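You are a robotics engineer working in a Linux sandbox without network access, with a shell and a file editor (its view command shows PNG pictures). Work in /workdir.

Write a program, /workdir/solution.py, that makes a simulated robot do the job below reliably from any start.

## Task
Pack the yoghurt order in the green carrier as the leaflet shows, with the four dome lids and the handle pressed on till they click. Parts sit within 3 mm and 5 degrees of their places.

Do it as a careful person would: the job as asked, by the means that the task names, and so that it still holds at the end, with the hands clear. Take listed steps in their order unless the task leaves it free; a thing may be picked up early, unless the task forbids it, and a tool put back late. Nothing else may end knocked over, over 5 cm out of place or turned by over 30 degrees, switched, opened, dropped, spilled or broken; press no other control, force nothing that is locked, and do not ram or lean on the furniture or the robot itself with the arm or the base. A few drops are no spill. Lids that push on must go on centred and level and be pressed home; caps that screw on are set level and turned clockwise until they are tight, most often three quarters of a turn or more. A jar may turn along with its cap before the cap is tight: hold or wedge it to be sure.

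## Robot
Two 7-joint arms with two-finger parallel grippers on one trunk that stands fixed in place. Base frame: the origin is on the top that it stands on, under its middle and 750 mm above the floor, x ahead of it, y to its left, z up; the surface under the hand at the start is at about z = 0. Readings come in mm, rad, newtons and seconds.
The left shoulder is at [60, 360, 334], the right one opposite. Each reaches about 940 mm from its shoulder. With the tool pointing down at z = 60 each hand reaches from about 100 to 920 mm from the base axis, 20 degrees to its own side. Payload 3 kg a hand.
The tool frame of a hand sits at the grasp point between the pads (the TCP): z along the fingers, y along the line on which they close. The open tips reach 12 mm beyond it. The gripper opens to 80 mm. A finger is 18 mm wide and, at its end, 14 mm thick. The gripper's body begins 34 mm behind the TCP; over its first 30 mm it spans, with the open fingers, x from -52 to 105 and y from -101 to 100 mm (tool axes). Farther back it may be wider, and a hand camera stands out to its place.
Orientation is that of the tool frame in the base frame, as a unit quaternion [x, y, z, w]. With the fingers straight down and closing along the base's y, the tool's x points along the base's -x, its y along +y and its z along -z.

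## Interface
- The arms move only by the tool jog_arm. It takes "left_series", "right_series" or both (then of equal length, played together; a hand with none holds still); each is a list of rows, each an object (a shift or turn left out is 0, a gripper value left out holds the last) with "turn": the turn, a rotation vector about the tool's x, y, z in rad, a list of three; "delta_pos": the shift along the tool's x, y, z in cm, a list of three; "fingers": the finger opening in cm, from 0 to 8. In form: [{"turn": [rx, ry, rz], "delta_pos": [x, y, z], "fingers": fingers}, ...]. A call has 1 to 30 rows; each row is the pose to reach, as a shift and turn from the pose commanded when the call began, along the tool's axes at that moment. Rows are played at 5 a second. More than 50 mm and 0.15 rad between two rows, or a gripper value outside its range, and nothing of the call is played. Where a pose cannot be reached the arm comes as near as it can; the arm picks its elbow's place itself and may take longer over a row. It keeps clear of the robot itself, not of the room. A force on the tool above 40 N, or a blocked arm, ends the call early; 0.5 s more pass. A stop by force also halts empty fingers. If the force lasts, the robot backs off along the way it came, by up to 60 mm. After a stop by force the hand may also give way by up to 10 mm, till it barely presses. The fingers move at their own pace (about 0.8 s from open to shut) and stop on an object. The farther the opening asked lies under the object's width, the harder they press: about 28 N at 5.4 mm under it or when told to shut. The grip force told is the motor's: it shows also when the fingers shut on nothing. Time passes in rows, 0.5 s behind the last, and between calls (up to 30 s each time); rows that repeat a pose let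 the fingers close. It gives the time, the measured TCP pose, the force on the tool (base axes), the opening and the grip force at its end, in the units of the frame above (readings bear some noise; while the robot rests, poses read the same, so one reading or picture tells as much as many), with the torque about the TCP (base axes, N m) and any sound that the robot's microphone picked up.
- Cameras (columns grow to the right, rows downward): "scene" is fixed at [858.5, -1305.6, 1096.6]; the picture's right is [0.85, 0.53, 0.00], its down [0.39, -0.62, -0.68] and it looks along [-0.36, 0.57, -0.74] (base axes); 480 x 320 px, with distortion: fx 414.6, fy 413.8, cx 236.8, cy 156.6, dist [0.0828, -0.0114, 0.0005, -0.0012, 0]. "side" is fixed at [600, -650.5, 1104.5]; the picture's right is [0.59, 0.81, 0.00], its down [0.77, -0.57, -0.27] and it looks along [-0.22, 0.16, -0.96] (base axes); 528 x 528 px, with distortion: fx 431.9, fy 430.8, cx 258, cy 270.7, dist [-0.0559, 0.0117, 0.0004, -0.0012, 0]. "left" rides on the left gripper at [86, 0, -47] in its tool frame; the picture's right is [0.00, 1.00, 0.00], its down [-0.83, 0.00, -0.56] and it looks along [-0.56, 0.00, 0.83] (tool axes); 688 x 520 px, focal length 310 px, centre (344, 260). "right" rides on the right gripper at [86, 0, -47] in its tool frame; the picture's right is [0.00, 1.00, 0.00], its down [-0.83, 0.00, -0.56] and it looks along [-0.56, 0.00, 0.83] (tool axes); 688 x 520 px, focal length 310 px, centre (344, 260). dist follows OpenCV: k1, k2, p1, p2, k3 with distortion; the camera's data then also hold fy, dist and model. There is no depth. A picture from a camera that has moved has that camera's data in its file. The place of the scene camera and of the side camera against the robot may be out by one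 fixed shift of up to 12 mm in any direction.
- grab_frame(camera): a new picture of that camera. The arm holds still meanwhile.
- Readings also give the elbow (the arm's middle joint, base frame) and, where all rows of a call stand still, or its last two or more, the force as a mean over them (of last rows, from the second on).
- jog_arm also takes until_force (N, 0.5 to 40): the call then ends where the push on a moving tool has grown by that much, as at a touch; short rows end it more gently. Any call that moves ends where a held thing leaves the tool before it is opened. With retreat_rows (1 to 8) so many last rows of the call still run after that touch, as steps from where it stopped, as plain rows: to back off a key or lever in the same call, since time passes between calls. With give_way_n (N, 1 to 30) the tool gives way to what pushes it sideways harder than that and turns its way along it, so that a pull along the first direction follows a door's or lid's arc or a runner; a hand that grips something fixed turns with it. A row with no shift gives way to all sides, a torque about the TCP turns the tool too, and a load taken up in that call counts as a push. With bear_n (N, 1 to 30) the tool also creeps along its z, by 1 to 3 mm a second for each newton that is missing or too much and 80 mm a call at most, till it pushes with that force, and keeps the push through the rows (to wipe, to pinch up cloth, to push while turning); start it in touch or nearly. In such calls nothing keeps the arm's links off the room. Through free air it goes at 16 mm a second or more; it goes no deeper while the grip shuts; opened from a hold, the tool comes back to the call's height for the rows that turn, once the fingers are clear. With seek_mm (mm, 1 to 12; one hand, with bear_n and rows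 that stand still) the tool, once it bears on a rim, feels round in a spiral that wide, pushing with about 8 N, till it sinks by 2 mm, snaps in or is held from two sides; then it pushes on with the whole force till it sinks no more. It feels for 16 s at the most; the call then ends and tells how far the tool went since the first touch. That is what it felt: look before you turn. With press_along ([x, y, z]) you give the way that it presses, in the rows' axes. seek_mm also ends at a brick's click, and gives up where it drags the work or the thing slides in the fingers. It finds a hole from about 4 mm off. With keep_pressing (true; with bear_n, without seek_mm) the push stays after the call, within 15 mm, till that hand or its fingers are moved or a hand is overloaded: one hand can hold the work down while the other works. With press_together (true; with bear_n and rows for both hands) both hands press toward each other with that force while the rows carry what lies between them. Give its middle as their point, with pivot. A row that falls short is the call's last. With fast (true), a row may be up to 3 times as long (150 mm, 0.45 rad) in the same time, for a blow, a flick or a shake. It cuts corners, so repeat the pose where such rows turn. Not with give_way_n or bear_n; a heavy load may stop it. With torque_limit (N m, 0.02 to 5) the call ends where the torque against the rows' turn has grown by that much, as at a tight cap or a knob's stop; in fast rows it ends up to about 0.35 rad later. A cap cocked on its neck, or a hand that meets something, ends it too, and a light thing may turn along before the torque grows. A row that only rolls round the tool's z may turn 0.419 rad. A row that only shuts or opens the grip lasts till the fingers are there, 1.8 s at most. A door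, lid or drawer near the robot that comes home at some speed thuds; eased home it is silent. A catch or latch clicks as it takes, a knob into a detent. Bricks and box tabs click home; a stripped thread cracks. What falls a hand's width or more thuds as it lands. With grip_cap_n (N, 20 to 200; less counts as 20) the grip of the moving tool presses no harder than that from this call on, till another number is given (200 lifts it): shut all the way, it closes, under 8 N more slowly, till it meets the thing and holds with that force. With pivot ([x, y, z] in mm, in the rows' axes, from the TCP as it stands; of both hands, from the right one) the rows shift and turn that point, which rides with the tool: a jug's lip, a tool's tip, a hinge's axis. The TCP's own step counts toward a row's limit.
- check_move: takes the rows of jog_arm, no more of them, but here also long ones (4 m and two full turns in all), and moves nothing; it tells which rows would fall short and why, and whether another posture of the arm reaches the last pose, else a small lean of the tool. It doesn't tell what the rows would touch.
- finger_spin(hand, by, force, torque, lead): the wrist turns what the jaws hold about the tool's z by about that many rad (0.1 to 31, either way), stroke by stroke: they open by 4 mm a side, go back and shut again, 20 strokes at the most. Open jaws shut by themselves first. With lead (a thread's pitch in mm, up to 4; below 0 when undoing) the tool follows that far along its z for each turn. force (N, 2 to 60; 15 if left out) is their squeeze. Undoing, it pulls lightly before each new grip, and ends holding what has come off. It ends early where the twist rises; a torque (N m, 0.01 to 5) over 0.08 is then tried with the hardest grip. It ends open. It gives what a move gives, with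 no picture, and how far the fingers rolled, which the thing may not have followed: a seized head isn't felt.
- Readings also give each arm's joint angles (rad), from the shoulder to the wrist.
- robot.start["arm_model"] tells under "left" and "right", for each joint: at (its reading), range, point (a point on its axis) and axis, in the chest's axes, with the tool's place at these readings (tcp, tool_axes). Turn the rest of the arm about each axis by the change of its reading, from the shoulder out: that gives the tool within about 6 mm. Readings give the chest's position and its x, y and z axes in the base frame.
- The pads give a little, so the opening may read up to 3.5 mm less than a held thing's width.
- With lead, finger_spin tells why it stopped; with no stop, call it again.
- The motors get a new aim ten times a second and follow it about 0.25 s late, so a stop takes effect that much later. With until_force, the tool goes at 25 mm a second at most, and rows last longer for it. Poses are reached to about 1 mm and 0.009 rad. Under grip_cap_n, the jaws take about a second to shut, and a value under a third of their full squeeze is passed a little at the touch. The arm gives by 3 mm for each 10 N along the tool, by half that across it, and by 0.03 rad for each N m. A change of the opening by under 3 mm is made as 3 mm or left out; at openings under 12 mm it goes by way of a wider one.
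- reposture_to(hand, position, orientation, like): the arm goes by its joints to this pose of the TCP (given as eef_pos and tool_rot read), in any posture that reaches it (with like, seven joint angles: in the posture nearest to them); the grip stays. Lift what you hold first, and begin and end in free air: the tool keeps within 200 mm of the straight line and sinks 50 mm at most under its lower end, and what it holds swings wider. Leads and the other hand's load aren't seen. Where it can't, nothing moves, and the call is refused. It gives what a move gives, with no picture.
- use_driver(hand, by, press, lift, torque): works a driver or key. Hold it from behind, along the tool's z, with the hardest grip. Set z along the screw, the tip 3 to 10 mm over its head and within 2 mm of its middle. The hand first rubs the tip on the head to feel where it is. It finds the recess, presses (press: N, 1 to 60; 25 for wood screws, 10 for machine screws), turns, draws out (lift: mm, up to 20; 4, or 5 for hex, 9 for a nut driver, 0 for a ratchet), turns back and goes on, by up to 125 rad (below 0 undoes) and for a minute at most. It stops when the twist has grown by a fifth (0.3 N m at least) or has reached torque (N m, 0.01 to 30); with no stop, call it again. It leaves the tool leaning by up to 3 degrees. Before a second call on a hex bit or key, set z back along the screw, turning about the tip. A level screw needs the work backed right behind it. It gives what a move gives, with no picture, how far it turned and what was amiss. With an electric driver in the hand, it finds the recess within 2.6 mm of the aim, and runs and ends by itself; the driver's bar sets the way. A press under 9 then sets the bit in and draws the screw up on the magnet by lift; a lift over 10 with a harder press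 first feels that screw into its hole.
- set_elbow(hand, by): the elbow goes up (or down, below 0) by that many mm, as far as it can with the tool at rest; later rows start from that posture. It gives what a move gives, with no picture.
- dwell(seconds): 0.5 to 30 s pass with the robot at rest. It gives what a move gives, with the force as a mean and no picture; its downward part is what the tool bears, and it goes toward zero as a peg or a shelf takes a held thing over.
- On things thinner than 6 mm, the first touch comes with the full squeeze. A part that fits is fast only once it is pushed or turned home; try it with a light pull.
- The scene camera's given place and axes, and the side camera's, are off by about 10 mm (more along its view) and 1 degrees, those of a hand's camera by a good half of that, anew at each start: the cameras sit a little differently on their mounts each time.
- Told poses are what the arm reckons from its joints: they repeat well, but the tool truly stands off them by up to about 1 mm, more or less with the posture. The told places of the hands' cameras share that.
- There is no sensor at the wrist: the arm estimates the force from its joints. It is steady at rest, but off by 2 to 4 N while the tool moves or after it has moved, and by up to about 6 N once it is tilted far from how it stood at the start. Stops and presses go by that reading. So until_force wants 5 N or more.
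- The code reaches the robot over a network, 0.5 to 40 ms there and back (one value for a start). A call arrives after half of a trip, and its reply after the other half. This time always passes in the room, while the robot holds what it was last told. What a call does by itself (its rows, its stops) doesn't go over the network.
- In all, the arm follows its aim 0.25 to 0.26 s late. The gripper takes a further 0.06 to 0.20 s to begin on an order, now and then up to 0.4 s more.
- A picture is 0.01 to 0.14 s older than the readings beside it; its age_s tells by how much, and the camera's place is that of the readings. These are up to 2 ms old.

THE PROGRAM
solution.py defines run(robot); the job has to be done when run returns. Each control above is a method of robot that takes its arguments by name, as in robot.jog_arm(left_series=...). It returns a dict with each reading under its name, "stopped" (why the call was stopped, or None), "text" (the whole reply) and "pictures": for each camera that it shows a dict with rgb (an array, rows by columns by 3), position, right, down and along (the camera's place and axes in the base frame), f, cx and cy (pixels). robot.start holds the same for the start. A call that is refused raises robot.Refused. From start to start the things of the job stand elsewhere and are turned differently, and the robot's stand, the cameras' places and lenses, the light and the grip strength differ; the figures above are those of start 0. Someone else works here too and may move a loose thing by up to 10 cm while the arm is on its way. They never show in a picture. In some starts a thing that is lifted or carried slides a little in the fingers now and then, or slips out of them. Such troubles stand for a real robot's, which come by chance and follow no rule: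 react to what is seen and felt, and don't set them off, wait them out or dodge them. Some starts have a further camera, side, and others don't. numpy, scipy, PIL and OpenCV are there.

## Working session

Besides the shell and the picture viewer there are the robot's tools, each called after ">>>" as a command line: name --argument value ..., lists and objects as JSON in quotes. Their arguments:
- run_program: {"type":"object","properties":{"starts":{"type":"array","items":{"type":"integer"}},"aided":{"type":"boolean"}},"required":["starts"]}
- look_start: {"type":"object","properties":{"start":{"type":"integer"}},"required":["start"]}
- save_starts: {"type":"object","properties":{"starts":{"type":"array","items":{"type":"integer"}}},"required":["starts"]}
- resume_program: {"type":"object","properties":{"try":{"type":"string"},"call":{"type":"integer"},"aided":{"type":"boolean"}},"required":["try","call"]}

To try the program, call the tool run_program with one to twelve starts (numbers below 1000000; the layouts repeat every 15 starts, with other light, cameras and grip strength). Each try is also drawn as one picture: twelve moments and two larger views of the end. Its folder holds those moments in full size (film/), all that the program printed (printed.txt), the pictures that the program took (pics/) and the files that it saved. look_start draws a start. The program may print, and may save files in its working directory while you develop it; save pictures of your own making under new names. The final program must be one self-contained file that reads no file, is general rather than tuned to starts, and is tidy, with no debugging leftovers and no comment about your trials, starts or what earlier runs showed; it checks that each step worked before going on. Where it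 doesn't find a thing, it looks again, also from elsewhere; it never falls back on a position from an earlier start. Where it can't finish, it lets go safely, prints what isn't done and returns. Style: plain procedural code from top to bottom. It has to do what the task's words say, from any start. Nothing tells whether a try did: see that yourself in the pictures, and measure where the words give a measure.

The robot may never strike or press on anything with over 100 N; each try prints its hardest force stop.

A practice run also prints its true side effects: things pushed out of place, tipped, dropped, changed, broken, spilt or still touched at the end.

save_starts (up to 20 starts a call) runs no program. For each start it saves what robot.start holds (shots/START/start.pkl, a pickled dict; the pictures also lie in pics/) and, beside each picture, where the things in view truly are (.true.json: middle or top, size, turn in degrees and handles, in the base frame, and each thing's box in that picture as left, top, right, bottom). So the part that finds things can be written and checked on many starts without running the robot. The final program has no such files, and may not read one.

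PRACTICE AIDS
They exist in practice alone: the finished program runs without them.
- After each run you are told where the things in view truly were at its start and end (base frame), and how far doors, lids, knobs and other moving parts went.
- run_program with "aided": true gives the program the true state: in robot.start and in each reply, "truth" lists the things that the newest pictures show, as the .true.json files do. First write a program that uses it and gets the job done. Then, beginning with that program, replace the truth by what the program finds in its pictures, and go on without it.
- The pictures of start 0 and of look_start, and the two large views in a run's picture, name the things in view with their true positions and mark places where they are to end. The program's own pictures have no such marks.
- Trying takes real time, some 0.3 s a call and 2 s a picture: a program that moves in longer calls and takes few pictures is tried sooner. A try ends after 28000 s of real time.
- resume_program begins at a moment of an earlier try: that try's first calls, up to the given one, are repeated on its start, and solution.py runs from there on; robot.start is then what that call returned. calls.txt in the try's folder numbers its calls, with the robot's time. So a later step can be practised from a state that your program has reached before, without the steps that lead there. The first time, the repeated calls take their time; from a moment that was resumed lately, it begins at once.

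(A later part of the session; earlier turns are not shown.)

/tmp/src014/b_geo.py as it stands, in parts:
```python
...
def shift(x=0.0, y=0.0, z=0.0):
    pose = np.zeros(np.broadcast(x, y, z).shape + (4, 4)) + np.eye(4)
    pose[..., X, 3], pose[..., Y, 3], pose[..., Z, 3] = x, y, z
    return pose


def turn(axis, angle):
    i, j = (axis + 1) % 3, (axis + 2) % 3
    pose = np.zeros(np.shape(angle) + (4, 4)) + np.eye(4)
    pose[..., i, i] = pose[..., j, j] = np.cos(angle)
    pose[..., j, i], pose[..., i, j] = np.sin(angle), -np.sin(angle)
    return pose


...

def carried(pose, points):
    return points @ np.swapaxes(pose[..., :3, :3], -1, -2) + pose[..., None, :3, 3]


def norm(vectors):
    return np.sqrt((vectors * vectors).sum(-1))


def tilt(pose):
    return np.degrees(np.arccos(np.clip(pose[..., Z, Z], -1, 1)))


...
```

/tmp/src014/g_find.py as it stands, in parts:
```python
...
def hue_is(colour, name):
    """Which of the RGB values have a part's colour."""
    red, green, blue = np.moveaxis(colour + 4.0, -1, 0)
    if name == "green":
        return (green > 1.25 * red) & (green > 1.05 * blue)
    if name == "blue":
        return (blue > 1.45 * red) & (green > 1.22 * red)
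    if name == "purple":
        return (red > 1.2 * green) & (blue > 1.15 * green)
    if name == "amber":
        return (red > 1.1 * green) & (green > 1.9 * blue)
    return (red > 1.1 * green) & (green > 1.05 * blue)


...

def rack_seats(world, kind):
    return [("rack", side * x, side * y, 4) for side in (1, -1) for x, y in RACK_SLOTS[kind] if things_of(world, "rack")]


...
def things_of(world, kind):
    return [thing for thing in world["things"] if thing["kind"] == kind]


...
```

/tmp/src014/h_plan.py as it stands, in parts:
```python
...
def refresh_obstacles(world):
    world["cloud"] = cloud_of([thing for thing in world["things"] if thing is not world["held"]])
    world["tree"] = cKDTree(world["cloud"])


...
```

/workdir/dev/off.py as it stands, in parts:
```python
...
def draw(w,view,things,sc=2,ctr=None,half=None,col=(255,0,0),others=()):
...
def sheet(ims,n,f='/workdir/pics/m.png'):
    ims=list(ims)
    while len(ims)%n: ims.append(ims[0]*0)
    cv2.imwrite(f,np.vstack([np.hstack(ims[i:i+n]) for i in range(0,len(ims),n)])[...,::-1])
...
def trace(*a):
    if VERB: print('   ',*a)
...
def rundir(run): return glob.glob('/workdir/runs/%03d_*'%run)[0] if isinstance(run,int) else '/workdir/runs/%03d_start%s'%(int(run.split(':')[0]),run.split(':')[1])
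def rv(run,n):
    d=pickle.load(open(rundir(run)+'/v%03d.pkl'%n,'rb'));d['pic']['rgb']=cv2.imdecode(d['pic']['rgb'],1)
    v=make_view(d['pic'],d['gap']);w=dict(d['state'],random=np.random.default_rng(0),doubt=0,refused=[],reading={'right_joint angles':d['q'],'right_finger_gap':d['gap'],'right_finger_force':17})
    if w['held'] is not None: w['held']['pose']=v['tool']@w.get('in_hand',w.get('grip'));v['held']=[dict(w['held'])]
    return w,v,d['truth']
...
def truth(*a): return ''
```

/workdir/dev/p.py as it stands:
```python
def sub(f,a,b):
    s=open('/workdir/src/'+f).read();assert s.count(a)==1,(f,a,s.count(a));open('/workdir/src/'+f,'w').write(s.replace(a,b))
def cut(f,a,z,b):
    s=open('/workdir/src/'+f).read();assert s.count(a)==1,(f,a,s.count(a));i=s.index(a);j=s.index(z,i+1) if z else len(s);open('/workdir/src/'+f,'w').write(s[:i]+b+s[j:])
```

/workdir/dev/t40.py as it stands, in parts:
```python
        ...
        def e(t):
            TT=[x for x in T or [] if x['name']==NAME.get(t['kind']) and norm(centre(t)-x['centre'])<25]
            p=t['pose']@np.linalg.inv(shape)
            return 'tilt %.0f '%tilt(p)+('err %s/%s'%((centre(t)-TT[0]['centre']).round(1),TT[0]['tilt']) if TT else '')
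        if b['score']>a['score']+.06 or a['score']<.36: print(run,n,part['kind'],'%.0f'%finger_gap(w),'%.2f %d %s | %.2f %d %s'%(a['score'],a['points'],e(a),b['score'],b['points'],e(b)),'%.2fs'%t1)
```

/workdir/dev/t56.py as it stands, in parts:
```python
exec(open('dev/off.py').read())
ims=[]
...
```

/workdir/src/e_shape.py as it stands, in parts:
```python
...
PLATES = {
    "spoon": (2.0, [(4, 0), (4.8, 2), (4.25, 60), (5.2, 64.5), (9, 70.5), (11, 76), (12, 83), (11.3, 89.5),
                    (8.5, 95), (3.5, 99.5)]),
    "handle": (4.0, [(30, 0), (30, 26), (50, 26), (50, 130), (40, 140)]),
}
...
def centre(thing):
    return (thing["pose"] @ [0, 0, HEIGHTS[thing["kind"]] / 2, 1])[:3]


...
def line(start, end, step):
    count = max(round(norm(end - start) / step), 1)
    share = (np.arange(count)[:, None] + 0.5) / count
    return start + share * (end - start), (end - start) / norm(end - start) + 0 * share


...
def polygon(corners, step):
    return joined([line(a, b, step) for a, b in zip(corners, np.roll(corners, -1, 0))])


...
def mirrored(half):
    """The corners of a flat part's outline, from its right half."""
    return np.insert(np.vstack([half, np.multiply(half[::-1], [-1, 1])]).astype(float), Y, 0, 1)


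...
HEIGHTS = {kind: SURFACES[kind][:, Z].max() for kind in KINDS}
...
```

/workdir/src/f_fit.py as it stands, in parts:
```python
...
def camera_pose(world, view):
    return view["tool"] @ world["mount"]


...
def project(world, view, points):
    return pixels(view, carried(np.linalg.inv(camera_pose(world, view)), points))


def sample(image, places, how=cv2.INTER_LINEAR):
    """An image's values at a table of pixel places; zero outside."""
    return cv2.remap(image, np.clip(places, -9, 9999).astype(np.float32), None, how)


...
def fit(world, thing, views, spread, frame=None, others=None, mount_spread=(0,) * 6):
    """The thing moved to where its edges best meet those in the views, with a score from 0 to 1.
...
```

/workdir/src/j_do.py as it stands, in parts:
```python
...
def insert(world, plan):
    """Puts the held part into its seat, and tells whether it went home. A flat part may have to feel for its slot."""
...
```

>>> run_program --starts '[45,46,48,51,54,58]' --aided true

```text
start 45: the program ran to its end; ended at 608 s after 399 calls; force stops 0; side effects: none; picture: runs/015_start45/film.png
truly, at the start (base frame, mm): pot carrier middle [363.0, -453.0, 25.0], turned 180.0 degrees; yoghurt pot middle [239.0, -776.0, 38.0], turned -170.0 degrees; granola tub middle [582.0, -78.0, 16.0], turned 133.0 degrees; birch spoon middle [320.0, -285.0, 62.0], turned 90.0 degrees; yoghurt pot middle [251.0, -619.0, 38.0], turned -94.0 degrees; berry tub middle [549.0, -423.0, 19.0], turned 169.0 degrees; birch spoon middle [320.0, -235.0, 62.0], turned 90.0 degrees; yoghurt pot middle [361.0, -673.0, 38.0], turned 96.0 degrees; granola tub middle [421.0, -271.0, 19.0], turned -105.0 degrees; birch spoon middle [320.0, -185.0, 62.0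], turned 90.0 degrees; yoghurt pot middle [404.0, -824.0, 38.0], turned -175.0 degrees; berry tub middle [528.0, -175.0, 19.0], turned -81.0 degrees; birch spoon middle [320.0, -135.0, 62.0], turned 90.0 degrees; honey portion middle [454.0, -119.0, 31.0], turned -180.0 degrees; honey portion middle [524.0, -351.0, 31.0], turned -13.0 degrees; dome lid middle [570.0, -689.0, 19.0], turned 67.0 degrees
truly, at the end (base frame, mm): pot carrier middle [360.0, -464.0, 25.0], turned -178.0 degrees; yoghurt pot middle [403.0, -418.0, 42.0], turned -115.0 degrees; granola tub middle [406.0, -508.0, 75.0], turned 83.0 degrees; birch spoon middle [320.0, -285.0, 62.0], turned 91.0 degrees; yoghurt pot middle [407.0, -508.0, 42.0], turned -81.0 degrees; berry tub middle [317.0, -512.0, 75.0], turned 155.0 degrees; birch spoon middle [320.0, -235.0, 62.0], turned 90.0 degrees; yoghurt pot middle [317.0, -512.0, 42.0], turned 106.0 degrees; granola tub middle [313.0, -422.0, 75.0], turned -132.0 degrees; birch spoon middle [365.0, -184.0, 28.0], turned 90.0 degrees; yoghurt pot middle [313.0, -421.0, 42.0], turned -120.0 degrees; berry tub middle [402.0, -419.0, 75.0], turned -101.0 degrees; birch spoon middle [319.0, -135.0, 62.0], turned 90.0 degrees; honey portion middle [460.0, -461.0, 43.0], turned 145.0 degrees; honey portion middle [259.0, -468.0, 43.0], turned -12.0 degrees; dome lid middle [407.0, -508.0, 80.0], turned 85.0 degrees
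Not packed: spoon, spoon, spoon, spoon, handle
t 608 real 603 views 128 elbow -32

start 46: the program ran to its end; ended at 593 s after 383 calls; force stops 0; side effects: none; picture: runs/015_start46/film.png
truly, at the start (base frame, mm): pot carrier middle [361.0, -510.0, 25.0], turned 94.0 degrees; yoghurt pot middle [132.0, -495.0, 30.0], turned -123.0 degrees; granola tub middle [537.0, -374.0, 19.0], turned -107.0 degrees; birch spoon middle [296.0, -299.0, 62.0], turned 94.0 degrees; yoghurt pot middle [243.0, -794.0, 38.0], turned 176.0 degrees; berry tub middle [378.0, -301.0, 19.0], turned -59.0 degrees; birch spoon middle [292.0, -249.0, 62.0], turned 94.0 degrees; yoghurt pot middle [380.0, -709.0, 38.0], turned 94.0 degrees; granola tub middle [373.0, -57.0, 16.0], turned -172.0 degrees; birch spoon middle [289.0, -199.0, 62.0], turned 94.0 degrees; yoghurt pot middle [386.0, -804.0, 38.0], turned 94.0 degrees; berry tub middle [367.0, -134.0, 19.0], turned -80.0 degrees; birch spoon middle [285.0, -149.0, 62.0], turned 94.0 degrees; honey portion middle [403.0, -213.0, 31.0], turned 135.0 degrees; honey portion middle [499.0, -96.0, 31.0], turned 88.0 degrees; dome lid middle [566.0, -503.0, 18.0], turned 105.0 degrees
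truly, at the end (base frame, mm): pot carrier middle [361.0, -511.0, 25.0], turned 94.0 degrees; yoghurt pot middle [409.0, -553.0, 42.0], turned -131.0 degrees; granola tub middle [402.0, -464.0, 75.0], turned -117.0 degrees; birch spoon middle [296.0, -299.0, 62.0], turned 90.0 degrees; yoghurt pot middle [313.0, -470.0, 42.0], turned -147.0 degrees; berry tub middle [409.0, -553.0, 75.0], turned -116.0 degrees; birch spoon middle [292.0, -249.0, 62.0], turned 94.0 degrees; yoghurt pot middle [319.0, -559.0, 42.0], turned 92.0 degrees; granola tub middle [318.0, -559.0, 75.0], turned 121.0 degrees; birch spoon middle [290.0, -199.0, 62.0], turned 92.0 degrees; yoghurt pot middle [403.0, -463.0, 42.0], turned 134.0 degrees; berry tub middle [312.0, -470.0, 75.0], turned -142.0 degrees; birch spoon middle [329.0, -252.0, 9.0], turned 15.0 degrees; honey portion middle [354.0, -411.0, 43.0], turned 102.0 degrees; honey portion middle [369.0, -612.0, 43.0], turned -31.0 degrees; dome lid middle [409.0, -553.0, 80.0], turned 80.0 degrees
Not packed: spoon, spoon, spoon, spoon, handle
t 593 real 584 views 121 elbow -102

start 48: the program ran to its end; ended at 609 s after 395 calls; force stops 0; side effects: none; picture: runs/015_start48/film.png
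truly, at the start (base frame, mm): pot carrier middle [316.0, -489.0, 25.0], turned 176.0 degrees; yoghurt pot middle [230.0, -647.0, 38.0], turned 90.0 degrees; granola tub middle [508.0, -351.0, 19.0], turned 178.0 degrees; birch spoon middle [269.0, -232.0, 62.0], turned 90.0 degrees; yoghurt pot middle [196.0, -741.0, 38.0], turned 30.0 degrees; berry tub middle [345.0, -253.0, 19.0], turned 37.0 degrees; birch spoon middle [269.0, -182.0, 62.0], turned 90.0 degrees; yoghurt pot middle [309.0, -631.0, 38.0], turned -80.0 degrees; granola tub middle [332.0, 0.0, 16.0], turned 1.0 degrees; birch spoon middle [268.0, -132.0, 62.0], turned 90.0 degrees; yoghurt pot middle [359.0, -758.0, 38.0], turned -9.0 degrees; berry tub middle [523.0, -120.0, 17.0], turned 34.0 degrees; birch spoon middle [268.0, -82.0, 62.0], turned 90.0 degrees; honey portion middle [341.0, -93.0, 31.0], turned -74.0 degrees; honey portion middle [467.0, 22.0, 17.0], turned -178.0 degrees; dome lid middle [525.0, -534.0, 18.0], turned -67.0 degrees
truly, at the end (base frame, mm): pot carrier middle [316.0, -490.0, 25.0], turned 176.0 degrees; yoghurt pot middle [357.0, -538.0, 42.0], turned 112.0 degrees; granola tub middle [357.0, -539.0, 75.0], turned 139.0 degrees; birch spoon middle [269.0, -232.0, 62.0], turned 90.0 degrees; yoghurt pot middle [364.0, -449.0, 42.0], turned 99.0 degrees; berry tub middle [364.0, -450.0, 75.0], turned 0.0 degrees; birch spoon middle [269.0, -182.0, 62.0], turned 90.0 degrees; yoghurt pot middle [268.0, -532.0, 42.0], turned -82.0 degrees; granola tub middle [274.0, -442.0, 75.0], turned -52.0 degrees; birch spoon middle [268.0, -132.0, 62.0], turned 90.0 degrees; yoghurt pot middle [274.0, -442.0, 42.0], turned 45.0 degrees; berry tub middle [268.0, -532.0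, 75.0], turned -17.0 degrees; birch spoon middle [268.0, -81.0, 62.0], turned 90.0 degrees; honey portion middle [215.0, -483.0, 43.0], turned 165.0 degrees; honey portion middle [415.0, -497.0, 43.0], turned -101.0 degrees; dome lid middle [274.0, -442.0, 80.0], turned -71.0 degrees
Not packed: spoon, spoon, spoon, spoon, handle
t 609 real 606 views 128 elbow -62

start 51: the program ran to its end; ended at 597 s after 399 calls; force stops 0; side effects: none; picture: runs/015_start51/film.png
truly, at the start (base frame, mm): pot carrier middle [447.0, -455.0, 25.0], turned -4.0 degrees; yoghurt pot middle [273.0, -812.0, 38.0], turned -109.0 degrees; granola tub middle [564.0, -216.0, 16.0], turned -106.0 degrees; birch spoon middle [308.0, -288.0, 62.0], turned 91.0 degrees; yoghurt pot middle [255.0, -529.0, 38.0], turned -88.0 degrees; berry tub middle [564.0, -308.0, 16.0], turned 120.0 degrees; birch spoon middle [307.0, -238.0, 62.0], turned 91.0 degrees; yoghurt pot middle [373.0, -610.0, 38.0], turned -135.0 degrees; granola tub middle [385.0, -210.0, 19.0], turned -126.0 degrees; birch spoon middle [307.0, -188.0, 62.0], turned 91.0 degrees; yoghurt pot middle [377.0, -714.0, 38.0], turned -48.0 degrees; berry tub middle [552.0, -53.0, 16.0], turned -72.0 degrees; birch spoon middle [307.0, -138.0, 62.0], turned 91.0 degrees; honey portion middle [374.0, -78.0, 31.0], turned -172.0 degrees; honey portion middle [467.0, -143.0, 31.0], turned 94.0 degrees; dome lid middle [487.0, -638.0, 20.0], turned 99.0 degrees
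truly, at the end (base frame, mm): pot carrier middle [448.0, -455.0, 25.0], turned -4.0 degrees; yoghurt pot middle [406.0, -407.0, 42.0], turned -41.0 degrees; granola tub middle [406.0, -407.0, 75.0], turned -131.0 degrees; birch spoon middle [309.0, -288.0, 62.0], turned 90.0 degrees; yoghurt pot middle [489.0, -503.0, 42.0], turned -63.0 degrees; berry tub middle [400.0, -496.0, 75.0], turned 124.0 degrees; birch spoon middle [308.0, -238.0, 62.0], turned 90.0 degrees; yoghurt pot middle [400.0, -496.0, 42.0], turned -148.0 degrees; granola tub middle [489.0, -503.0, 75.0], turned -157.0 degrees; birch spoon middle [307.0, -188.0, 62.0], turned 90.0 degrees; yoghurt pot middle [495.0, -413.0, 42.0], turned -10.0 degrees; berry tub middle [495.0, -413.0, 75.0], turned -116.0 degrees; birch spoon middle [307.0, -138.0, 62.0], turned 91.0 degrees; honey portion middle [549.0, -462.0, 43.0], turned 114.0 degrees; honey portion middle [348.0, -449.0, 43.0], turned 66.0 degrees; dome lid middle [495.0, -413.0, 80.0], turned 140.0 degrees
Not packed: spoon, spoon, spoon, spoon, handle
t 597 real 571 views 130 elbow -33

start 54: the program ran to its end; ended at 706 s after 448 calls; force stops 0; side effects: none; picture: runs/015_start54/film.png
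truly, at the start (base frame, mm): pot carrier middle [320.0, -450.0, 25.0], turned 90.0 degrees; yoghurt pot middle [230.0, -650.0, 38.0], turned 90.0 degrees; granola tub middle [473.0, -384.0, 19.0], turned 130.0 degrees; birch spoon middle [270.0, -235.0, 62.0], turned 90.0 degrees; yoghurt pot middle [144.0, -733.0, 34.0], turned -90.0 degrees; berry tub middle [489.0, -216.0, 19.0], turned -25.0 degrees; birch spoon middle [270.0, -185.0, 62.0], turned 90.0 degrees; yoghurt pot middle [370.0, -684.0, 38.0], turned -15.0 degrees; granola tub middle [363.0, -216.0, 19.0], turned 15.0 degrees; birch spoon middle [270.0, -135.0, 62.0], turned 90.0 degrees; yoghurt pot middle [332.0, -765.0, 38.0], turned 96.0 degrees; berry tub middle [528.0, -96.0, 16.0], turned -76.0 degrees; birch spoon middle [270.0, -85.0, 62.0], turned 90.0 degrees; honey portion middle [415.0, -36.0, 31.0], turned 59.0 degrees; honey portion middle [472.0, -17.0, 31.0], turned 2.0 degrees; dome lid middle [527.0, -562.0, 17.0], turned 36.0 degrees
truly, at the end (base frame, mm): pot carrier middle [320.0, -451.0, 25.0], turned 90.0 degrees; yoghurt pot middle [275.0, -496.0, 42.0], turned 110.0 degrees; granola tub middle [274.0, -496.0, 75.0], turned 86.0 degrees; birch spoon middle [282.0, -314.0, 39.0], turned 93.0 degrees; yoghurt pot middle [365.0, -497.0, 42.0], turned -112.0 degrees; berry tub middle [364.0, -497.0, 75.0], turned -55.0 degrees; birch spoon middle [270.0, -186.0, 62.0], turned 94.0 degrees; yoghurt pot middle [365.0, -407.0, 42.0], turned 36.0 degrees; granola tub middle [364.0, -407.0, 75.0], turned -19.0 degrees; birch spoon middle [319.0, -233.0, 9.0], turned 23.0 degrees; yoghurt pot middle [275.0, -407.0, 42.0], turned 149.0 degrees; berry tub middle [276.0, -408.0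, 75.0], turned -127.0 degrees; birch spoon middle [270.0, -86.0, 62.0], turned 90.0 degrees; honey portion middle [321.0, -553.0, 43.0], turned -64.0 degrees; honey portion middle [320.0, -351.0, 43.0], turned 114.0 degrees; dome lid middle [275.0, -407.0, 80.0], turned 8.0 degrees
Not packed: spoon, spoon, spoon, spoon, handle
t 706 real 661 views 144 elbow -52

start 58: the program ran to its end; ended at 645 s after 409 calls; force stops 0; side effects: none; picture: runs/015_start58/film.png
truly, at the start (base frame, mm): pot carrier middle [318.0, -455.0, 25.0], turned 90.0 degrees; yoghurt pot middle [193.0, -735.0, 38.0], turned 68.0 degrees; granola tub middle [367.0, -255.0, 19.0], turned 90.0 degrees; birch spoon middle [267.0, -241.0, 62.0], turned 90.0 degrees; yoghurt pot middle [277.0, -852.0, 38.0], turned -96.0 degrees; berry tub middle [505.0, -326.0, 19.0], turned -86.0 degrees; birch spoon middle [267.0, -191.0, 62.0], turned 90.0 degrees; yoghurt pot middle [323.0, -655.0, 38.0], turned 90.0 degrees; granola tub middle [392.0, -6.0, 16.0], turned 41.0 degrees; birch spoon middle [267.0, -141.0, 62.0], turned 90.0 degrees; yoghurt pot middle [342.0, -744.0, 38.0], turned -150.0 degrees; berry tub middle [495.0, -46.0, 19.0], turned -51.0 degrees; birch spoon middle [267.0, -91.0, 62.0], turned 90.0 degrees; honey portion middle [461.0, -242.0, 31.0], turned 18.0 degrees; honey portion middle [312.0, 17.0, 17.0], turned -177.0 degrees; dome lid middle [469.0, -464.0, 20.0], turned -121.0 degrees
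truly, at the end (base frame, mm): pot carrier middle [318.0, -455.0, 25.0], turned 90.0 degrees; yoghurt pot middle [364.0, -499.0, 42.0], turned 117.0 degrees; granola tub middle [363.0, -410.0, 75.0], turned 81.0 degrees; birch spoon middle [266.0, -241.0, 62.0], turned 90.0 degrees; yoghurt pot middle [273.0, -411.0, 42.0], turned -44.0 degrees; berry tub middle [363.0, -499.0, 75.0], turned -119.0 degrees; birch spoon middle [268.0, -191.0, 62.0], turned 89.0 degrees; yoghurt pot middle [364.0, -409.0, 42.0], turned 131.0 degrees; granola tub middle [274.0, -499.0, 75.0], turned -46.0 degrees; birch spoon middle [267.0, -141.0, 62.0], turned 90.0 degrees; yoghurt pot middle [274.0, -499.0, 42.0], turned -128.0 degrees; berry tub middle [272.0, -411.0, 75.0], turned -94.0 degrees; birch spoon middle [269.0, -90.0, 62.0], turned 91.0 degrees; honey portion middle [319.0, -354.0, 43.0], turned 7.0 degrees; honey portion middle [318.0, -557.0, 43.0], turned -127.0 degrees; dome lid middle [273.0, -411.0, 80.0], turned -149.0 degrees
Not packed: spoon, spoon, spoon, spoon, handle
t 645 real 623 views 131 elbow -33
```

```bash
cd /workdir; for d in runs/015_*; do echo $d; grep -E 'DROP|AROUND|SLIP' $d/log.txt | awk '{$1="";printf "%s;",$0}' | sed 's/  */ /g'; echo; done; python3 dev/dg.py 15 45 | grep -v ': held 0\.[0-9]* 0\.2' | grep -v ': see 0\.2' | cut -c1-150
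cat > dev/t57.py <<'EOF'
exec(open('dev/off.py').read())
ims=[]
for s in sys.argv[2:]:
    run=sys.argv[1]+':'+s;n=len(glob.glob(rundir(run)+'/v*.pkl'))-1
    w,v,T=rv(run,n-3);r=things_of(w,'rack')[0]
    im=draw(w,v,[],1.25,centre(r)+[30,-40,0],190);cv2.putText(im,run,(4,20),0,.7,(255,255,0),2);ims.append(im)
sheet(ims,3)
EOF
python3 dev/t57.py 15 45 46 48 51 54 58
```

```text
runs/015_start45
 c325 DROP spoon True [ 320. -134.2 166.5]; c327 AROUND spoon 106; c344 DROP spoon False [ 320.4 -284.6 164.3]; c346 AROUND spoon 112; c366 DROP handle True [ 287. -270.9 280.5]; c368 AROUND handle 118; c388 DROP spoon False [ 319.9 -184.4 168.2]; c390 AROUND spoon 124;
runs/015_start46
 c323 DROP spoon False [ 294.9 -298.9 162.7]; c325 AROUND spoon 103; c343 DROP spoon True [ 313. -284.8 241.6]; c345 AROUND spoon 109; c371 DROP spoon False [ 288.7 -199.4 162.7]; c373 AROUND spoon 117;
runs/015_start48
 c358 DROP spoon True [268.3 -81.8 169.6]; c360 AROUND spoon 116; c377 DROP handle False [ 208. -157.1 205.5]; c379 AROUND handle 122;
runs/015_start51
 c342 DROP spoon False [ 307.4 -137.7 169. ]; c344 AROUND spoon 112; c361 DROP spoon False [ 307.2 -189.1 162.6]; c363 AROUND spoon 118; c389 DROP spoon False [ 307.3 -288.4 162.1]; c391 AROUND spoon 126;
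runs/015_start54
 c378 DROP spoon True [ 270.1 -185.5 163.6]; c380 AROUND spoon 122; c397 DROP spoon True [ 286.6 -307.6 208.8]; c399 AROUND spoon 128; c419 DROP handle False [ 210.3 -159. 205.3]; c421 AROUND handle 134; c438 DROP spoon True [ 286.3 -236.5 210.7]; c440 AROUND spoon 140;
runs/015_start58
 c342 DROP spoon False [ 267.1 -140.7 163.1]; c344 AROUND spoon 109; c361 DROP spoon False [266.9 -90. 162.5]; c363 AROUND spoon 115; c380 DROP handle True [ 255.8 -292.2 292.5]; c382 AROUND handle 121; c399 DROP spoon True [ 267.6 -190. 168.3]; c401 AROUND spoon 127;
== 015_start45
  c275 v90 honey: PLAN honey (-101, 0) [525. -348. 33.3] 0.64 cost 10.75 lean 30.00 w 33 drop 17 True
  c289 v95 honey: carrier 0.40 66 [-0.2 0.2 0. ]
```

View /workdir/pics/m.png

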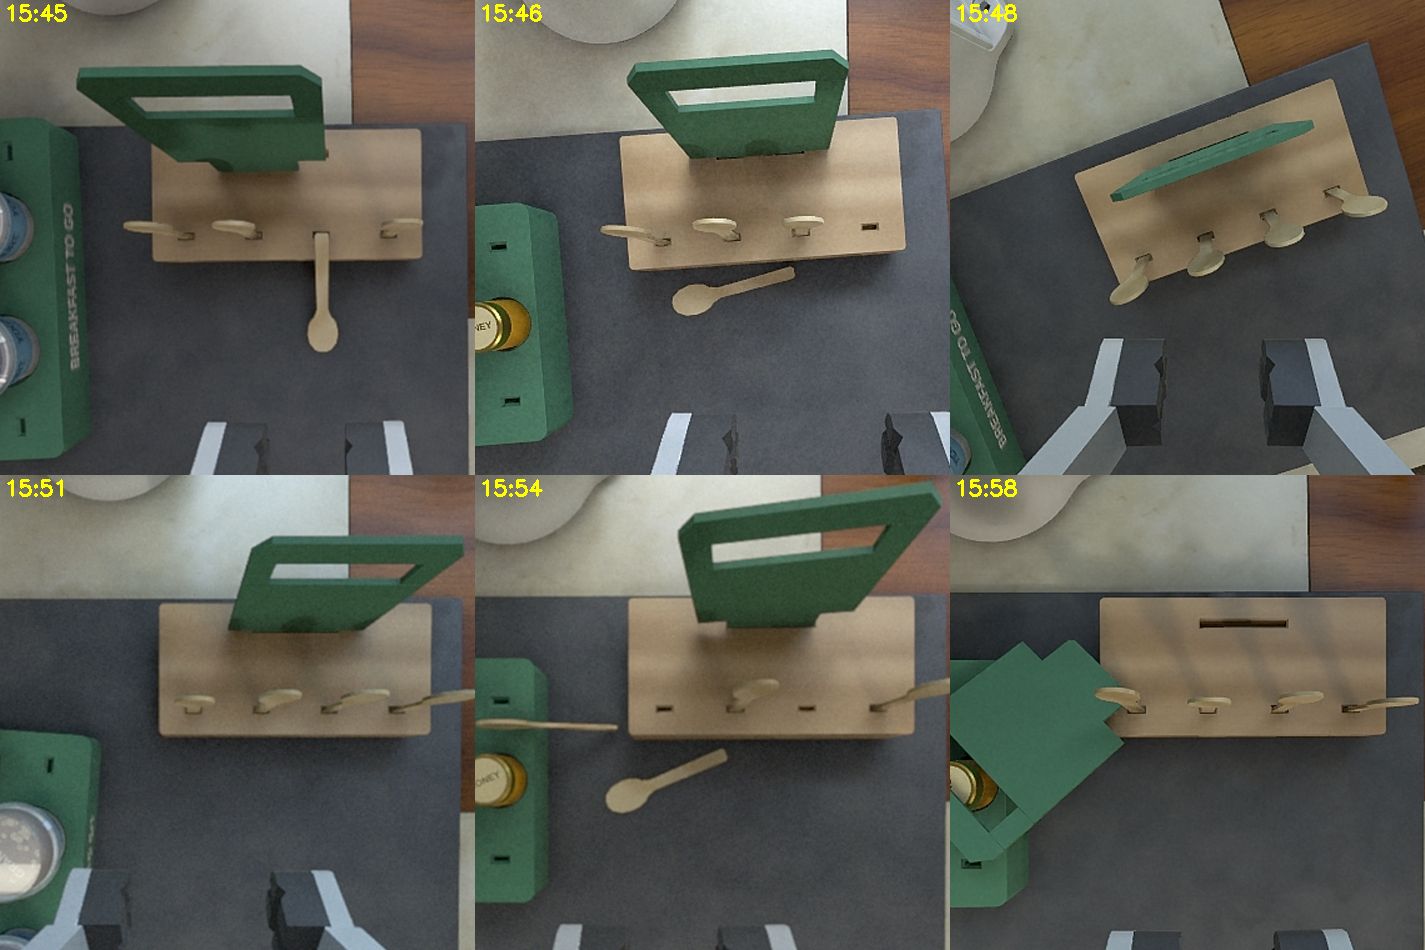

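```bash
cd /workdir; python3 -c "import cv2;print(cv2.__version__, cv2.createLineSegmentDetector())"; cat > /tmp/e.py <<'EOF'
exec(open('/workdir/dev/p.py').read())
sub('g_find.py','''def rack_seats(world, kind):''','''def line_rays(world, view):
    """The rays to both ends of each straight line in a picture."""
    grey = cv2.cvtColor(np.sqrt(255.0 * view["rgb"]).astype(np.uint8), cv2.COLOR_RGB2GRAY)
    ends = cv2.createLineSegmentDetector().detect(grey)[0].reshape(-1, 2, 2)
    focal, middle = view["lens"]
    ends = (ends[norm(ends[:, 1] - ends[:, 0]) > 22] - middle) / focal
    return np.insert(ends, Z, 1, -1) @ camera_pose(world, view)[:3, :3].T


def support(world, views, points, ways):
    """For each set of edge points with their directions, how well the views bear it out on the whole."""
    shares = []
    for view in views:
        places = project(world, view, points)
        along = project(world, view, points + ways) - places
        u, v = np.moveaxis(along / (norm(along)[..., None] + 1e-9), -1, 0)
        a, b, c = np.moveaxis(sample(cv2.GaussianBlur(view["tensor"], (0, 0), 1), places), -1, 0)
        shares.append((np.maximum(4 * (v * v * a - 2 * u * v * b + u * u * c) - 3 * (a + c), 0) / (a + c + 10)).mean(-1))
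    return np.mean(shares, 0)


def stray_lines(world, views):
    """The ends of straight edges in space that are on no known thing, those best borne out first."""
    eyes, rays = [camera_pose(world, view)[:3, 3] for view in views], [line_rays(world, view) for view in views]
    lines = []
    for i, j in np.argwhere(~np.eye(len(views), dtype=bool)):
        planes = np.cross(rays[j][:, 0], rays[j][:, 1])
        depths = planes @ (eyes[j] - eyes[i]) / (rays[i] @ planes.T)
        ends = (eyes[i] + np.swapaxes(depths, 1, 2)[..., None] * rays[i][:, None]).reshape(-1, 2, 3)
        lengths = norm(ends[:, 1] - ends[:, 0])
        lines.append(ends[(np.abs(ends[..., Z] - 90) < 92).all(1) & (lengths > 35) & (lengths < 112)])
    lines = np.concatenate(lines)
    lines = lines[world["tree"].query(lines)[0].max(1) > 9][:30000]
    ways = lines[:, 1:] - lines[:, :1]
    points = lines[:, :1] + np.linspace(0.05, 0.95, 14)[:, None] * ways
    chosen = []
    for ends in lines[np.argsort(-support(world, views, points, ways / 100))[:600]]:
        if all(norm(ends.mean(0) - other.mean(0)) > 6 for other in chosen):
            chosen.append(ends)
    return chosen[:30]


def fallen_flat_guesses(world, views, kind):
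    """Poses of a flat part that put one of its long edges on a stray line."""
    loop = mirrored(PLATES[kind][1])
    own = [line_frame(a, b) for a, b in zip(loop, np.roll(loop, -1, 0)) if norm(b - a) > 50]
    points, ways = polygon(loop, 5)
    guessed = []
    for a, b in stray_lines(world, views):
        poses = (np.array([line_frame(a, b), line_frame(b, a)])[:, None, None]
                 @ turn(Z, np.radians(np.arange(0, 360, 10)))[:, None] @ np.linalg.inv(own)).reshape(-1, 4, 4)
        shares = support(world, views, carried(poses, points), ways @ np.swapaxes(poses[:, :3, :3], 1, 2))
        guessed.append((shares.max(), poses[np.argmax(shares)]))
    trace("flat", [round(share, 2) for share, _ in guessed])
    return [pose for _, pose in sorted(guessed, key=lambda guess: -guess[0])[:8]]


def rack_seats(world, kind):''')
sub('b_geo.py','''def carried(pose, points):''','''def line_frame(start, end):
    """A frame at one point whose z points to another."""
    x, y, z = end - start
    return shift(*start) @ turn(Z, np.arctan2(y, x)) @ turn(Y, np.arctan2(np.hypot(x, y), z))


def carried(pose, points):''')
EOF
python3 /tmp/e.py
cat > dev/t58.py <<'EOF'
exec(open('dev/off.py').read())
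VERB=True;ims=[]
for a in sys.argv[1:]:
    run,n,kind=a.split(',');n=int(n);w,_,T=rv(run,n+2);V=[rv(run,n+i)[1] for i in range(3)];refresh_obstacles(w);t0=time.time()
    G=fallen_flat_guesses(w,V,kind);t1=time.time()
    F=[fit(w,fit(w,dict(kind=kind,pose=p),V,[3,3,4,4,3,12]),V,[1.5,1.5,2,2,2,6]) for p in G];b=max(F,key=lambda t:t['score'])
    print(a,np.array([t['score'] for t in F]),centre(b),'tilt %.0f'%tilt(b['pose']),'normal z %.2f'%b['pose'][2,1],truth(w,b),'%.1f %.1f s'%(t1-t0,time.time()-t1),[(x['centre'],x['tilt']) for x in T if x['name']=='birch spoon' and x['tilt']>10])
    im=draw(w,V[0],[b],1.6,centre(b),112);cv2.putText(im,a,(4,20),0,.7,(255,255,0),2);ims.append(im)
sheet(ims,4)
EOF
OMP_NUM_THREADS=1 python3 dev/t58.py 15:45,124,spoon 15:46,109,spoon 15:54,128,spoon 15:54,140,spoon 15:45,118,handle 15:54,134,handle 15:58,121,handle 15:51,118,handle
```

```text
4.12.0 < cv2.LineSegmentDetector 0x7fac2b55cc10>
    flat [np.float64(0.96), np.float64(0.96), np.float64(0.85), np.float64(0.69), np.float64(0.69), np.float64(0.65), np.float64(0.68), np.float64(0.68), np.float64(0.85), np.float64(0.83), np.float64(0.66), np.float64(0.62), np.float64(0.84), np.float64(0.48), np.float64(0.84), np.float64(0.83), np.float64(0.48), np.float64(0.82), np.float64(0.82), np.float64(0.62), np.float64(0.8), np.float64(0.74), np.float64(0.74), np.float64(0.6), np.float64(0.85), np.float64(0.79), np.float64(0.62), np.float64(0.83), np.float64(0.83), np.float64(0.84)]
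15:45,124,spoon [0.42 0.45 0.44 0.72 0.72 0.52 0.43 0.46] [ 365.88 -183.77   25.96] tilt 110 normal z -0.94  1.0 1.1 s [([365.0, -184.0, 28.0], 112)]
    flat [np.float64(0.87), np.float64(0.88), np.float64(0.64), np.float64(0.63), np.float64(0.64), np.float64(0.73), np.float64(0.89), np.float64(0.88), np.float64(0.79), np.float64(0.64), np.float64(0.74), np.float64(0.55), np.float64(0.72), np.float64(0.63), np.float64(0.78), np.float64(0.62), np.float64(0.56), np.float64(0.77), np.float64(0.63), np.float64(0.78), np.float64(0.7), np.float64(0.53), np.float64(0.58), np.float64(0.47), np.float64(0.57), np.float64(0.46), np.float64(0.61), np.float64(0.75), np.float64(0.47), np.float64(0.45)]
15:46,109,spoon [0.82 0.82 0.58 0.58 0.47 0.13 0.54 0.55] [ 329.35 -253.11   11.04] tilt 90 normal z 1.00  1.0 1.1 s [([329.0, -252.0, 9.0], 90)]
    flat [np.float64(0.89), np.float64(0.76), np.float64(0.86), np.float64(0.87), np.float64(0.75), np.float64(0.81), np.float64(0.85), np.float64(0.86), np.float64(0.79), np.float64(0.74), np.float64(0.73), np.float64(0.69), np.float64(0.68), np.float64(0.78), np.float64(0.78), np.float64(0.5), np.float64(0.79), np.float64(0.76), np.float64(0.54), np.float64(0.58), np.float64(0.44), np.float64(0.69), np.float64(0.85), np.float64(0.71), np.float64(0.77), np.float64(0.44), np.float64(0.6), np.float64(0.68), np.float64(0.47), np.float64(0.7)]
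15:54,128,spoon [0.37 0.51 0.49 0.5  0.51 0.39 0.39 0.44] [ 280.97 -311.9    35.07] tilt 53 normal z 0.07  1.9 1.7 s [([282.0, -314.0, 39.0], 56)]
    flat [np.float64(0.94), np.float64(0.76), np.float64(0.57), np.float64(0.51), np.float64(0.81), np.float64(0.9), np.float64(0.86), np.float64(0.8), np.float64(0.86), np.float64(0.88), np.float64(0.73), np.float64(0.78), np.float64(0.6), np.float64(0.59), np.float64(0.73), np.float64(0.73), np.float64(0.83), np.float64(0.65), np.float64(0.83), np.float64(0.58), np.float64(0.72), np.float64(0.82), np.float64(0.73), np.float64(0.54), np.float64(0.81), np.float64(0.64), np.float64(0.63), np.float64(0.77), np.float64(0.64), np.float64(0.7)]
15:54,140,spoon [0.48 0.74 0.75 0.54 0.47 0.29 0.34 0.41] [ 318.98 -234.4    12.4 ] tilt 91 normal z -1.00  1.0 1.1 s [([282.0, -314.0, 39.0], 56), ([319.0, -233.0, 9.0], 90)]
    flat [np.float64(0.68), np.float64(0.45), np.float64(0.42), np.float64(0.5), np.float64(0.67), np.float64(0.51), np.float64(0.42), np.float64(0.37), np.float64(0.35), np.float64(0.47), np.float64(0.64), np.float64(0.43), np.float64(0.56), np.float64(0.47), np.float64(0.58), np.float64(0.53), np.float64(0.66), np.float64(0.54), np.float64(0.46), np.float64(0.51), np.float64(0.42), np.float64(0.35), np.float64(0.52), np.float64(0.42), np.float64(0.48), np.float64(0.37), np.float64(0.53), np.float64(0.52), np.float64(0.49), np.float64(0.48)]
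15:45,118,handle [0.37 0.29 0.57 0.57 0.4  0.31 0.41 0.41] [ 271.09 -229.28  107.67] tilt 0 normal z 0.00  1.2 1.3 s []
    flat [np.float64(0.56), np.float64(0.62), np.float64(0.52), np.float64(0.52), np.float64(0.51), np.float64(0.55), np.float64(0.46), np.float64(0.57), np.float64(0.56), np.float64(0.52), np.float64(0.52), np.float64(0.41), np.float64(0.46), np.float64(0.29), np.float64(0.41), np.float64(0.47), np.float64(0.29), np.float64(0.45), np.float64(0.58), np.float64(0.44), np.float64(0.34), np.float64(0.5), np.float64(0.5), np.float64(0.41), np.float64(0.36), np.float64(0.43), np.float64(0.31), np.float64(0.42), np.float64(0.3), np.float64(0.46)]
15:54,134,handle [0.3  0.28 0.38 0.36 0.3  0.42 0.26 0.23] [ 285.93 -335.35   16.79] tilt 126 normal z 0.14  1.1 1.1 s [([282.0, -314.0, 39.0], 56)]
    flat [np.float64(0.57), np.float64(0.34), np.float64(0.84), np.float64(0.33), np.float64(0.44), np.float64(0.78), np.float64(0.72), np.float64(0.32), np.float64(0.72), np.float64(0.41), np.float64(0.81), np.float64(0.4), np.float64(0.35), np.float64(0.68), np.float64(0.31), np.float64(0.43), np.float64(0.6), np.float64(0.67), np.float64(0.45), np.float64(0.45), np.float64(0.41), np.float64(0.35), np.float64(0.46), np.float64(0.49), np.float64(0.62), np.float64(0.37), np.float64(0.51), np.float64(0.43), np.float64(0.45), np.float64(0.74)]
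15:58,121,handle [0.42 0.39 0.34 0.53 0.41 0.43 0.71 0.72] [ 285.48 -312.53   56.22] tilt 77 normal z -0.97  1.3 1.3 s []
    flat [np.float64(0.44), np.float64(0.67), np.float64(0.42), np.float64(0.41), np.float64(0.47), np.float64(0.42), np.float64(0.57), np.float64(0.54), np.float64(0.48), np.float64(0.45), np.float64(0.41), np.float64(0.38), np.float64(0.48), np.float64(0.37), np.float64(0.4), np.float64(0.3), np.float64(0.22), np.float64(0.61), np.float64(0.55), np.float64(0.38), np.float64(0.43), np.float64(0.34), np.float64(0.44), np.float64(0.27), np.float64(0.43), np.float64(0.4), np.float64(0.58), np.float64(0.4), np.float64(0.41), np.float64(0.48)]
15:51,118,handle [0.34 0.24 0.38 0.33 0.61 0.3  0.34 0.32] [ 246.43 -213.91   81.41] tilt 179 normal z -0.01  1.0 0.9 s []
```

View /workdir/pics/m.png

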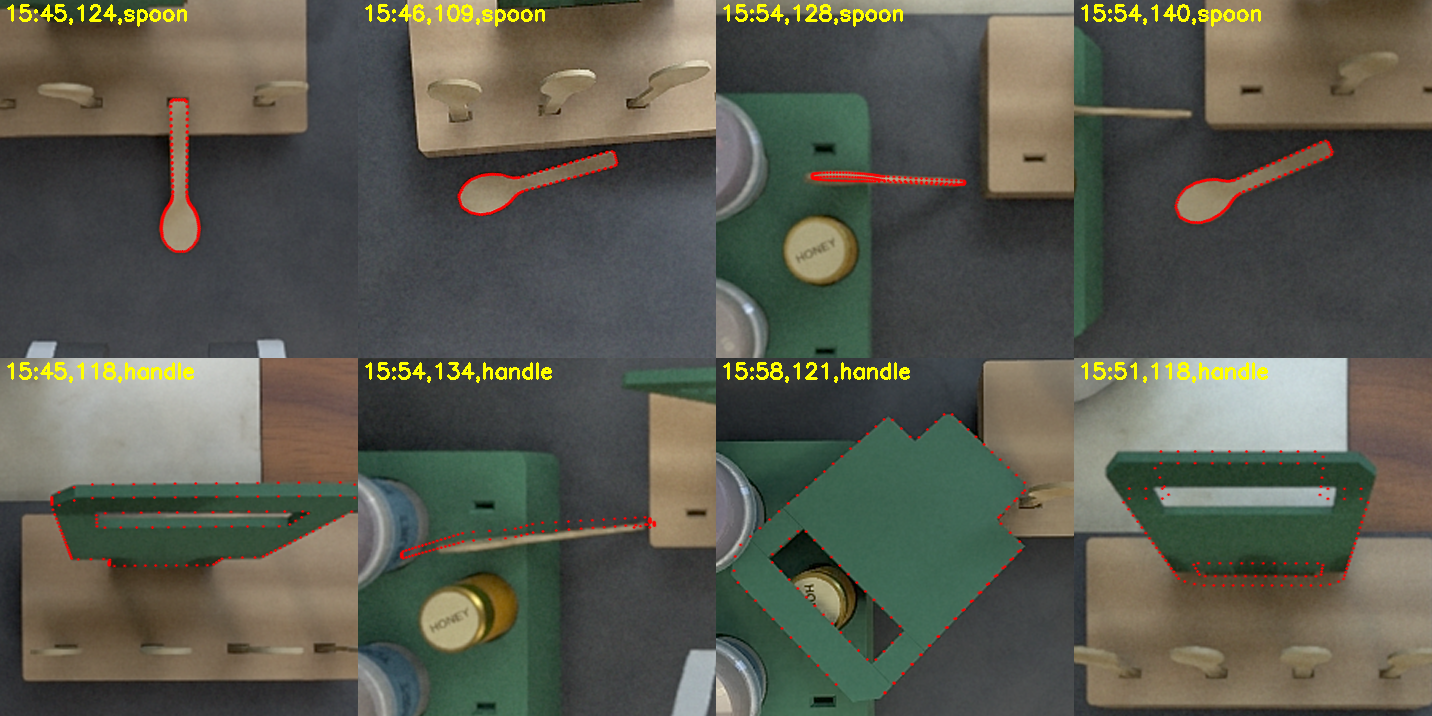

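```bash
cd /workdir; cat > /tmp/e.py <<'EOF'
exec(open('/workdir/dev/p.py').read())
cut('g_find.py','def line_rays(','def support(','''def line_rays(world, view):
    """The rays to both ends of each straight line in a picture's brightness or greenness."""
    red, green, _ = np.moveaxis(np.sqrt(255 * view["colour"]), -1, 0)
    ends = np.concatenate([cv2.createLineSegmentDetector().detect(np.clip(image, 0, 255).astype(np.uint8))[0]
                           for image in (red, 128 + 2 * (green - red))]).reshape(-1, 2, 2)
    focal, middle = view["lens"]
    ends = (ends[norm(ends[:, 1] - ends[:, 0]) > 22] - middle) / focal
    return np.insert(ends, Z, 1, -1) @ camera_pose(world, view)[:3, :3].T


''')
cut('g_find.py','def support(','def rack_seats(','''def support(world, view, points, ways):
    """For each set of edge points with their directions, the share that a view bears out."""
    places = project(world, view, points)
    along = project(world, view, points + ways) - places
    u, v = np.moveaxis(along / (norm(along)[..., None] + 1e-9), -1, 0)
    a, b, c = np.moveaxis(sample(view["tensor"], places), -1, 0)
    return (np.maximum(4 * (v * v * a - 2 * u * v * b + u * u * c) - 3 * (a + c), 0) / (a + c + 10)).mean(-1)


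def stray_lines(world, views):
    """The ends of straight edges in space that are on no known thing, those best borne out first."""
    eyes, rays = [camera_pose(world, view)[:3, 3] for view in views], [line_rays(world, view) for view in views]
    lines = []
    for i, j in np.argwhere(~np.eye(len(views), dtype=bool)):
        planes = np.cross(rays[j][:, 0], rays[j][:, 1])
        depths = planes @ (eyes[j] - eyes[i]) / (rays[i] @ planes.T + 1e-9)
        ends = (eyes[i] + np.swapaxes(depths, 1, 2)[..., None] * rays[i][:, None]).reshape(-1, 2, 3)
        lengths = norm(ends[:, 1] - ends[:, 0])
        lines.append(ends[(np.abs(ends[..., Z] - 90) < 92).all(1) & (lengths > 35) & (lengths < 112)])
    lines = world["random"].permutation(np.concatenate(lines))[:30000]
    lines = lines[world["tree"].query(lines)[0].max(1) > 9]
    ways = lines[:, 1:] - lines[:, :1]
    points = lines[:, :1] + np.linspace(0.05, 0.95, 14)[:, None] * ways
    chosen = []
    for ends in lines[np.argsort(-sum(support(world, view, points, ways / 100) for view in views))[:1000]]:
        if all(norm(ends.mean(0) - other.mean(0)) > 6 for other in chosen):
            chosen.append(ends)
    return chosen[:60]


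def fallen_flat_guesses(world, views, kind):
    """Poses of a flat part that put one of its long edges on a stray line, and its face on its colour."""
    loop = mirrored(PLATES[kind][1])
    own = [line_frame(a, b) for a, b in zip(loop, np.roll(loop, -1, 0)) if norm(b - a) > 50]
    points, ways = polygon(loop, 5)
    face = points * [0.4, 0, 0.62] + [0, 0, 0.3 * HEIGHTS[kind] if kind == "spoon" else 6]
    guessed = []
    for a, b in stray_lines(world, views):
        poses = (np.array([line_frame(a, b), line_frame(b, a)])[:, None, None]
                 @ turn(Z, np.radians(np.arange(0, 360, 10)))[:, None] @ np.linalg.inv(own)).reshape(-1, 4, 4)
        shares = np.mean([support(world, view, carried(poses, points), ways @ np.swapaxes(poses[:, :3, :3], 1, 2))
                          * hue_is(sample(view["colour"], project(world, view, carried(poses, face))), kind).mean(-1)
                          for view in views], 0)
        guessed += [(shares.max(), poses[np.argmax(shares)])] * int(shares.max() > 0.4)
    trace("flat", np.sort([share for share, _ in guessed])[::-1][:8])
    return [pose for _, pose in sorted(guessed, key=lambda guess: -guess[0])[:6]]


''')
sub('g_find.py','''    if name == "green":
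''','''    if name == "spoon":
        return (red > 0.95 * green) & (green > 1.1 * blue)
    if name in ("green", "handle"):
''')
EOF
python3 /tmp/e.py; sed -i 's/;b=max(F/\n    if not F: print(a,"none");continue\n    b=max(F/' dev/t58.py
OMP_NUM_THREADS=1 python3 dev/t58.py 15:45,124,spoon 15:46,109,spoon 15:54,128,spoon 15:54,140,spoon 15:45,118,handle 15:54,134,handle 15:58,121,handle 15:51,118,handle 15:48,122,handle 14:42,59,spoon  14:40,83,spoon 14:35,95,spoon 14:38,34,spoon 14:38,34,handle 14:35,95,handle | cut -c1-200
```

```text
    flat [0.97 0.97 0.92 0.91 0.91 0.87 0.86 0.84]
15:45,124,spoon [0.42 0.45 0.65 0.72 0.44 0.39] [ 365.88 -183.76   25.94] tilt 110 normal z 0.94  1.3 0.9 s [([365.0, -184.0, 28.0], 112)]
    flat [0.94 0.93 0.92 0.9  0.89 0.86 0.85 0.85]
15:46,109,spoon [0.82 0.82 0.55 0.82 0.82 0.54] [ 329.35 -253.11   11.04] tilt 90 normal z -1.00  1.8 1.5 s [([329.0, -252.0, 9.0], 90)]
    flat [0.9  0.88 0.87 0.87 0.86 0.86 0.83 0.83]
15:54,128,spoon [0.41 0.4  0.42 0.36 0.38 0.43] [ 551.6  -224.92   11.59] tilt 85 normal z -0.65  2.8 0.8 s [([282.0, -314.0, 39.0], 56)]
    flat [0.94 0.94 0.93 0.89 0.88 0.87 0.86 0.85]
15:54,140,spoon [0.48 0.48 0.72 0.73 0.29 0.46] [ 319.   -234.5    11.99] tilt 91 normal z -0.99  1.6 0.9 s [([282.0, -314.0, 39.0], 56), ([319.0, -233.0, 9.0], 90)]
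    flat [0.47 0.47 0.45 0.45 0.44 0.41]
15:45,118,handle [0.57 0.57 0.57 0.31 0.56 0.56] [ 271.08 -229.28  107.67] tilt 0 normal z -0.00  2.3 1.1 s []
    flat [0.46]
15:54,134,handle [0.2] [ 213.1  -174.82   82.96] tilt 168 normal z -0.08  2.4 0.2 s [([282.0, -314.0, 39.0], 56)]
    flat [0.71 0.58 0.57 0.51 0.48 0.45 0.44 0.43]
15:58,121,handle [0.71 0.71 0.71 0.71 0.72 0.71] [ 285.49 -312.53   56.22] tilt 77 normal z -0.97  2.6 1.2 s []
    flat [0.52 0.51 0.44 0.43 0.43 0.43 0.42]
15:51,118,handle [0.26 0.4  0.6  0.43 0.62 0.  ] [ 246.43 -213.9    81.36] tilt 179 normal z 0.01  2.6 0.7 s []
    flat [0.65 0.46 0.46 0.45]
15:48,122,handle [0.35 0.64 0.22 0.35] [ 207.48 -157.45   82.11] tilt 0 normal z 0.00  2.4 0.7 s []
    flat [0.72 0.7  0.69 0.68 0.68 0.68 0.68 0.68]
14:42,59,spoon [0.49 0.42 0.4  0.42 0.37 0.38] [ 612.05 -445.51   -0.61] tilt 90 normal z 0.33  1.3 0.9 s []
    flat [0.67 0.65 0.64 0.64 0.63 0.61 0.6  0.59]
14:40,83,spoon [0.33 0.38 0.37 0.33 0.33 0.5 ] [ 567.44 -735.71   -1.25] tilt 93 normal z 0.21  1.3 0.9 s []
    flat [0.7  0.69 0.66 0.64 0.64 0.64 0.63 0.63]
14:35,95,spoon [0.35 0.36 0.37 0.44 0.49 0.43] [608.42 129.25  -3.47] tilt 91 normal z 0.26  1.8 0.7 s []
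    flat [0.46 0.4 ]
14:38,34,spoon [0.39 0.22] [ 163.5  -651.63    0.87] tilt 92 normal z 0.25  1.6 0.3 s []
    flat []
14:38,34,handle none
    flat []
14:35,95,handle none
```

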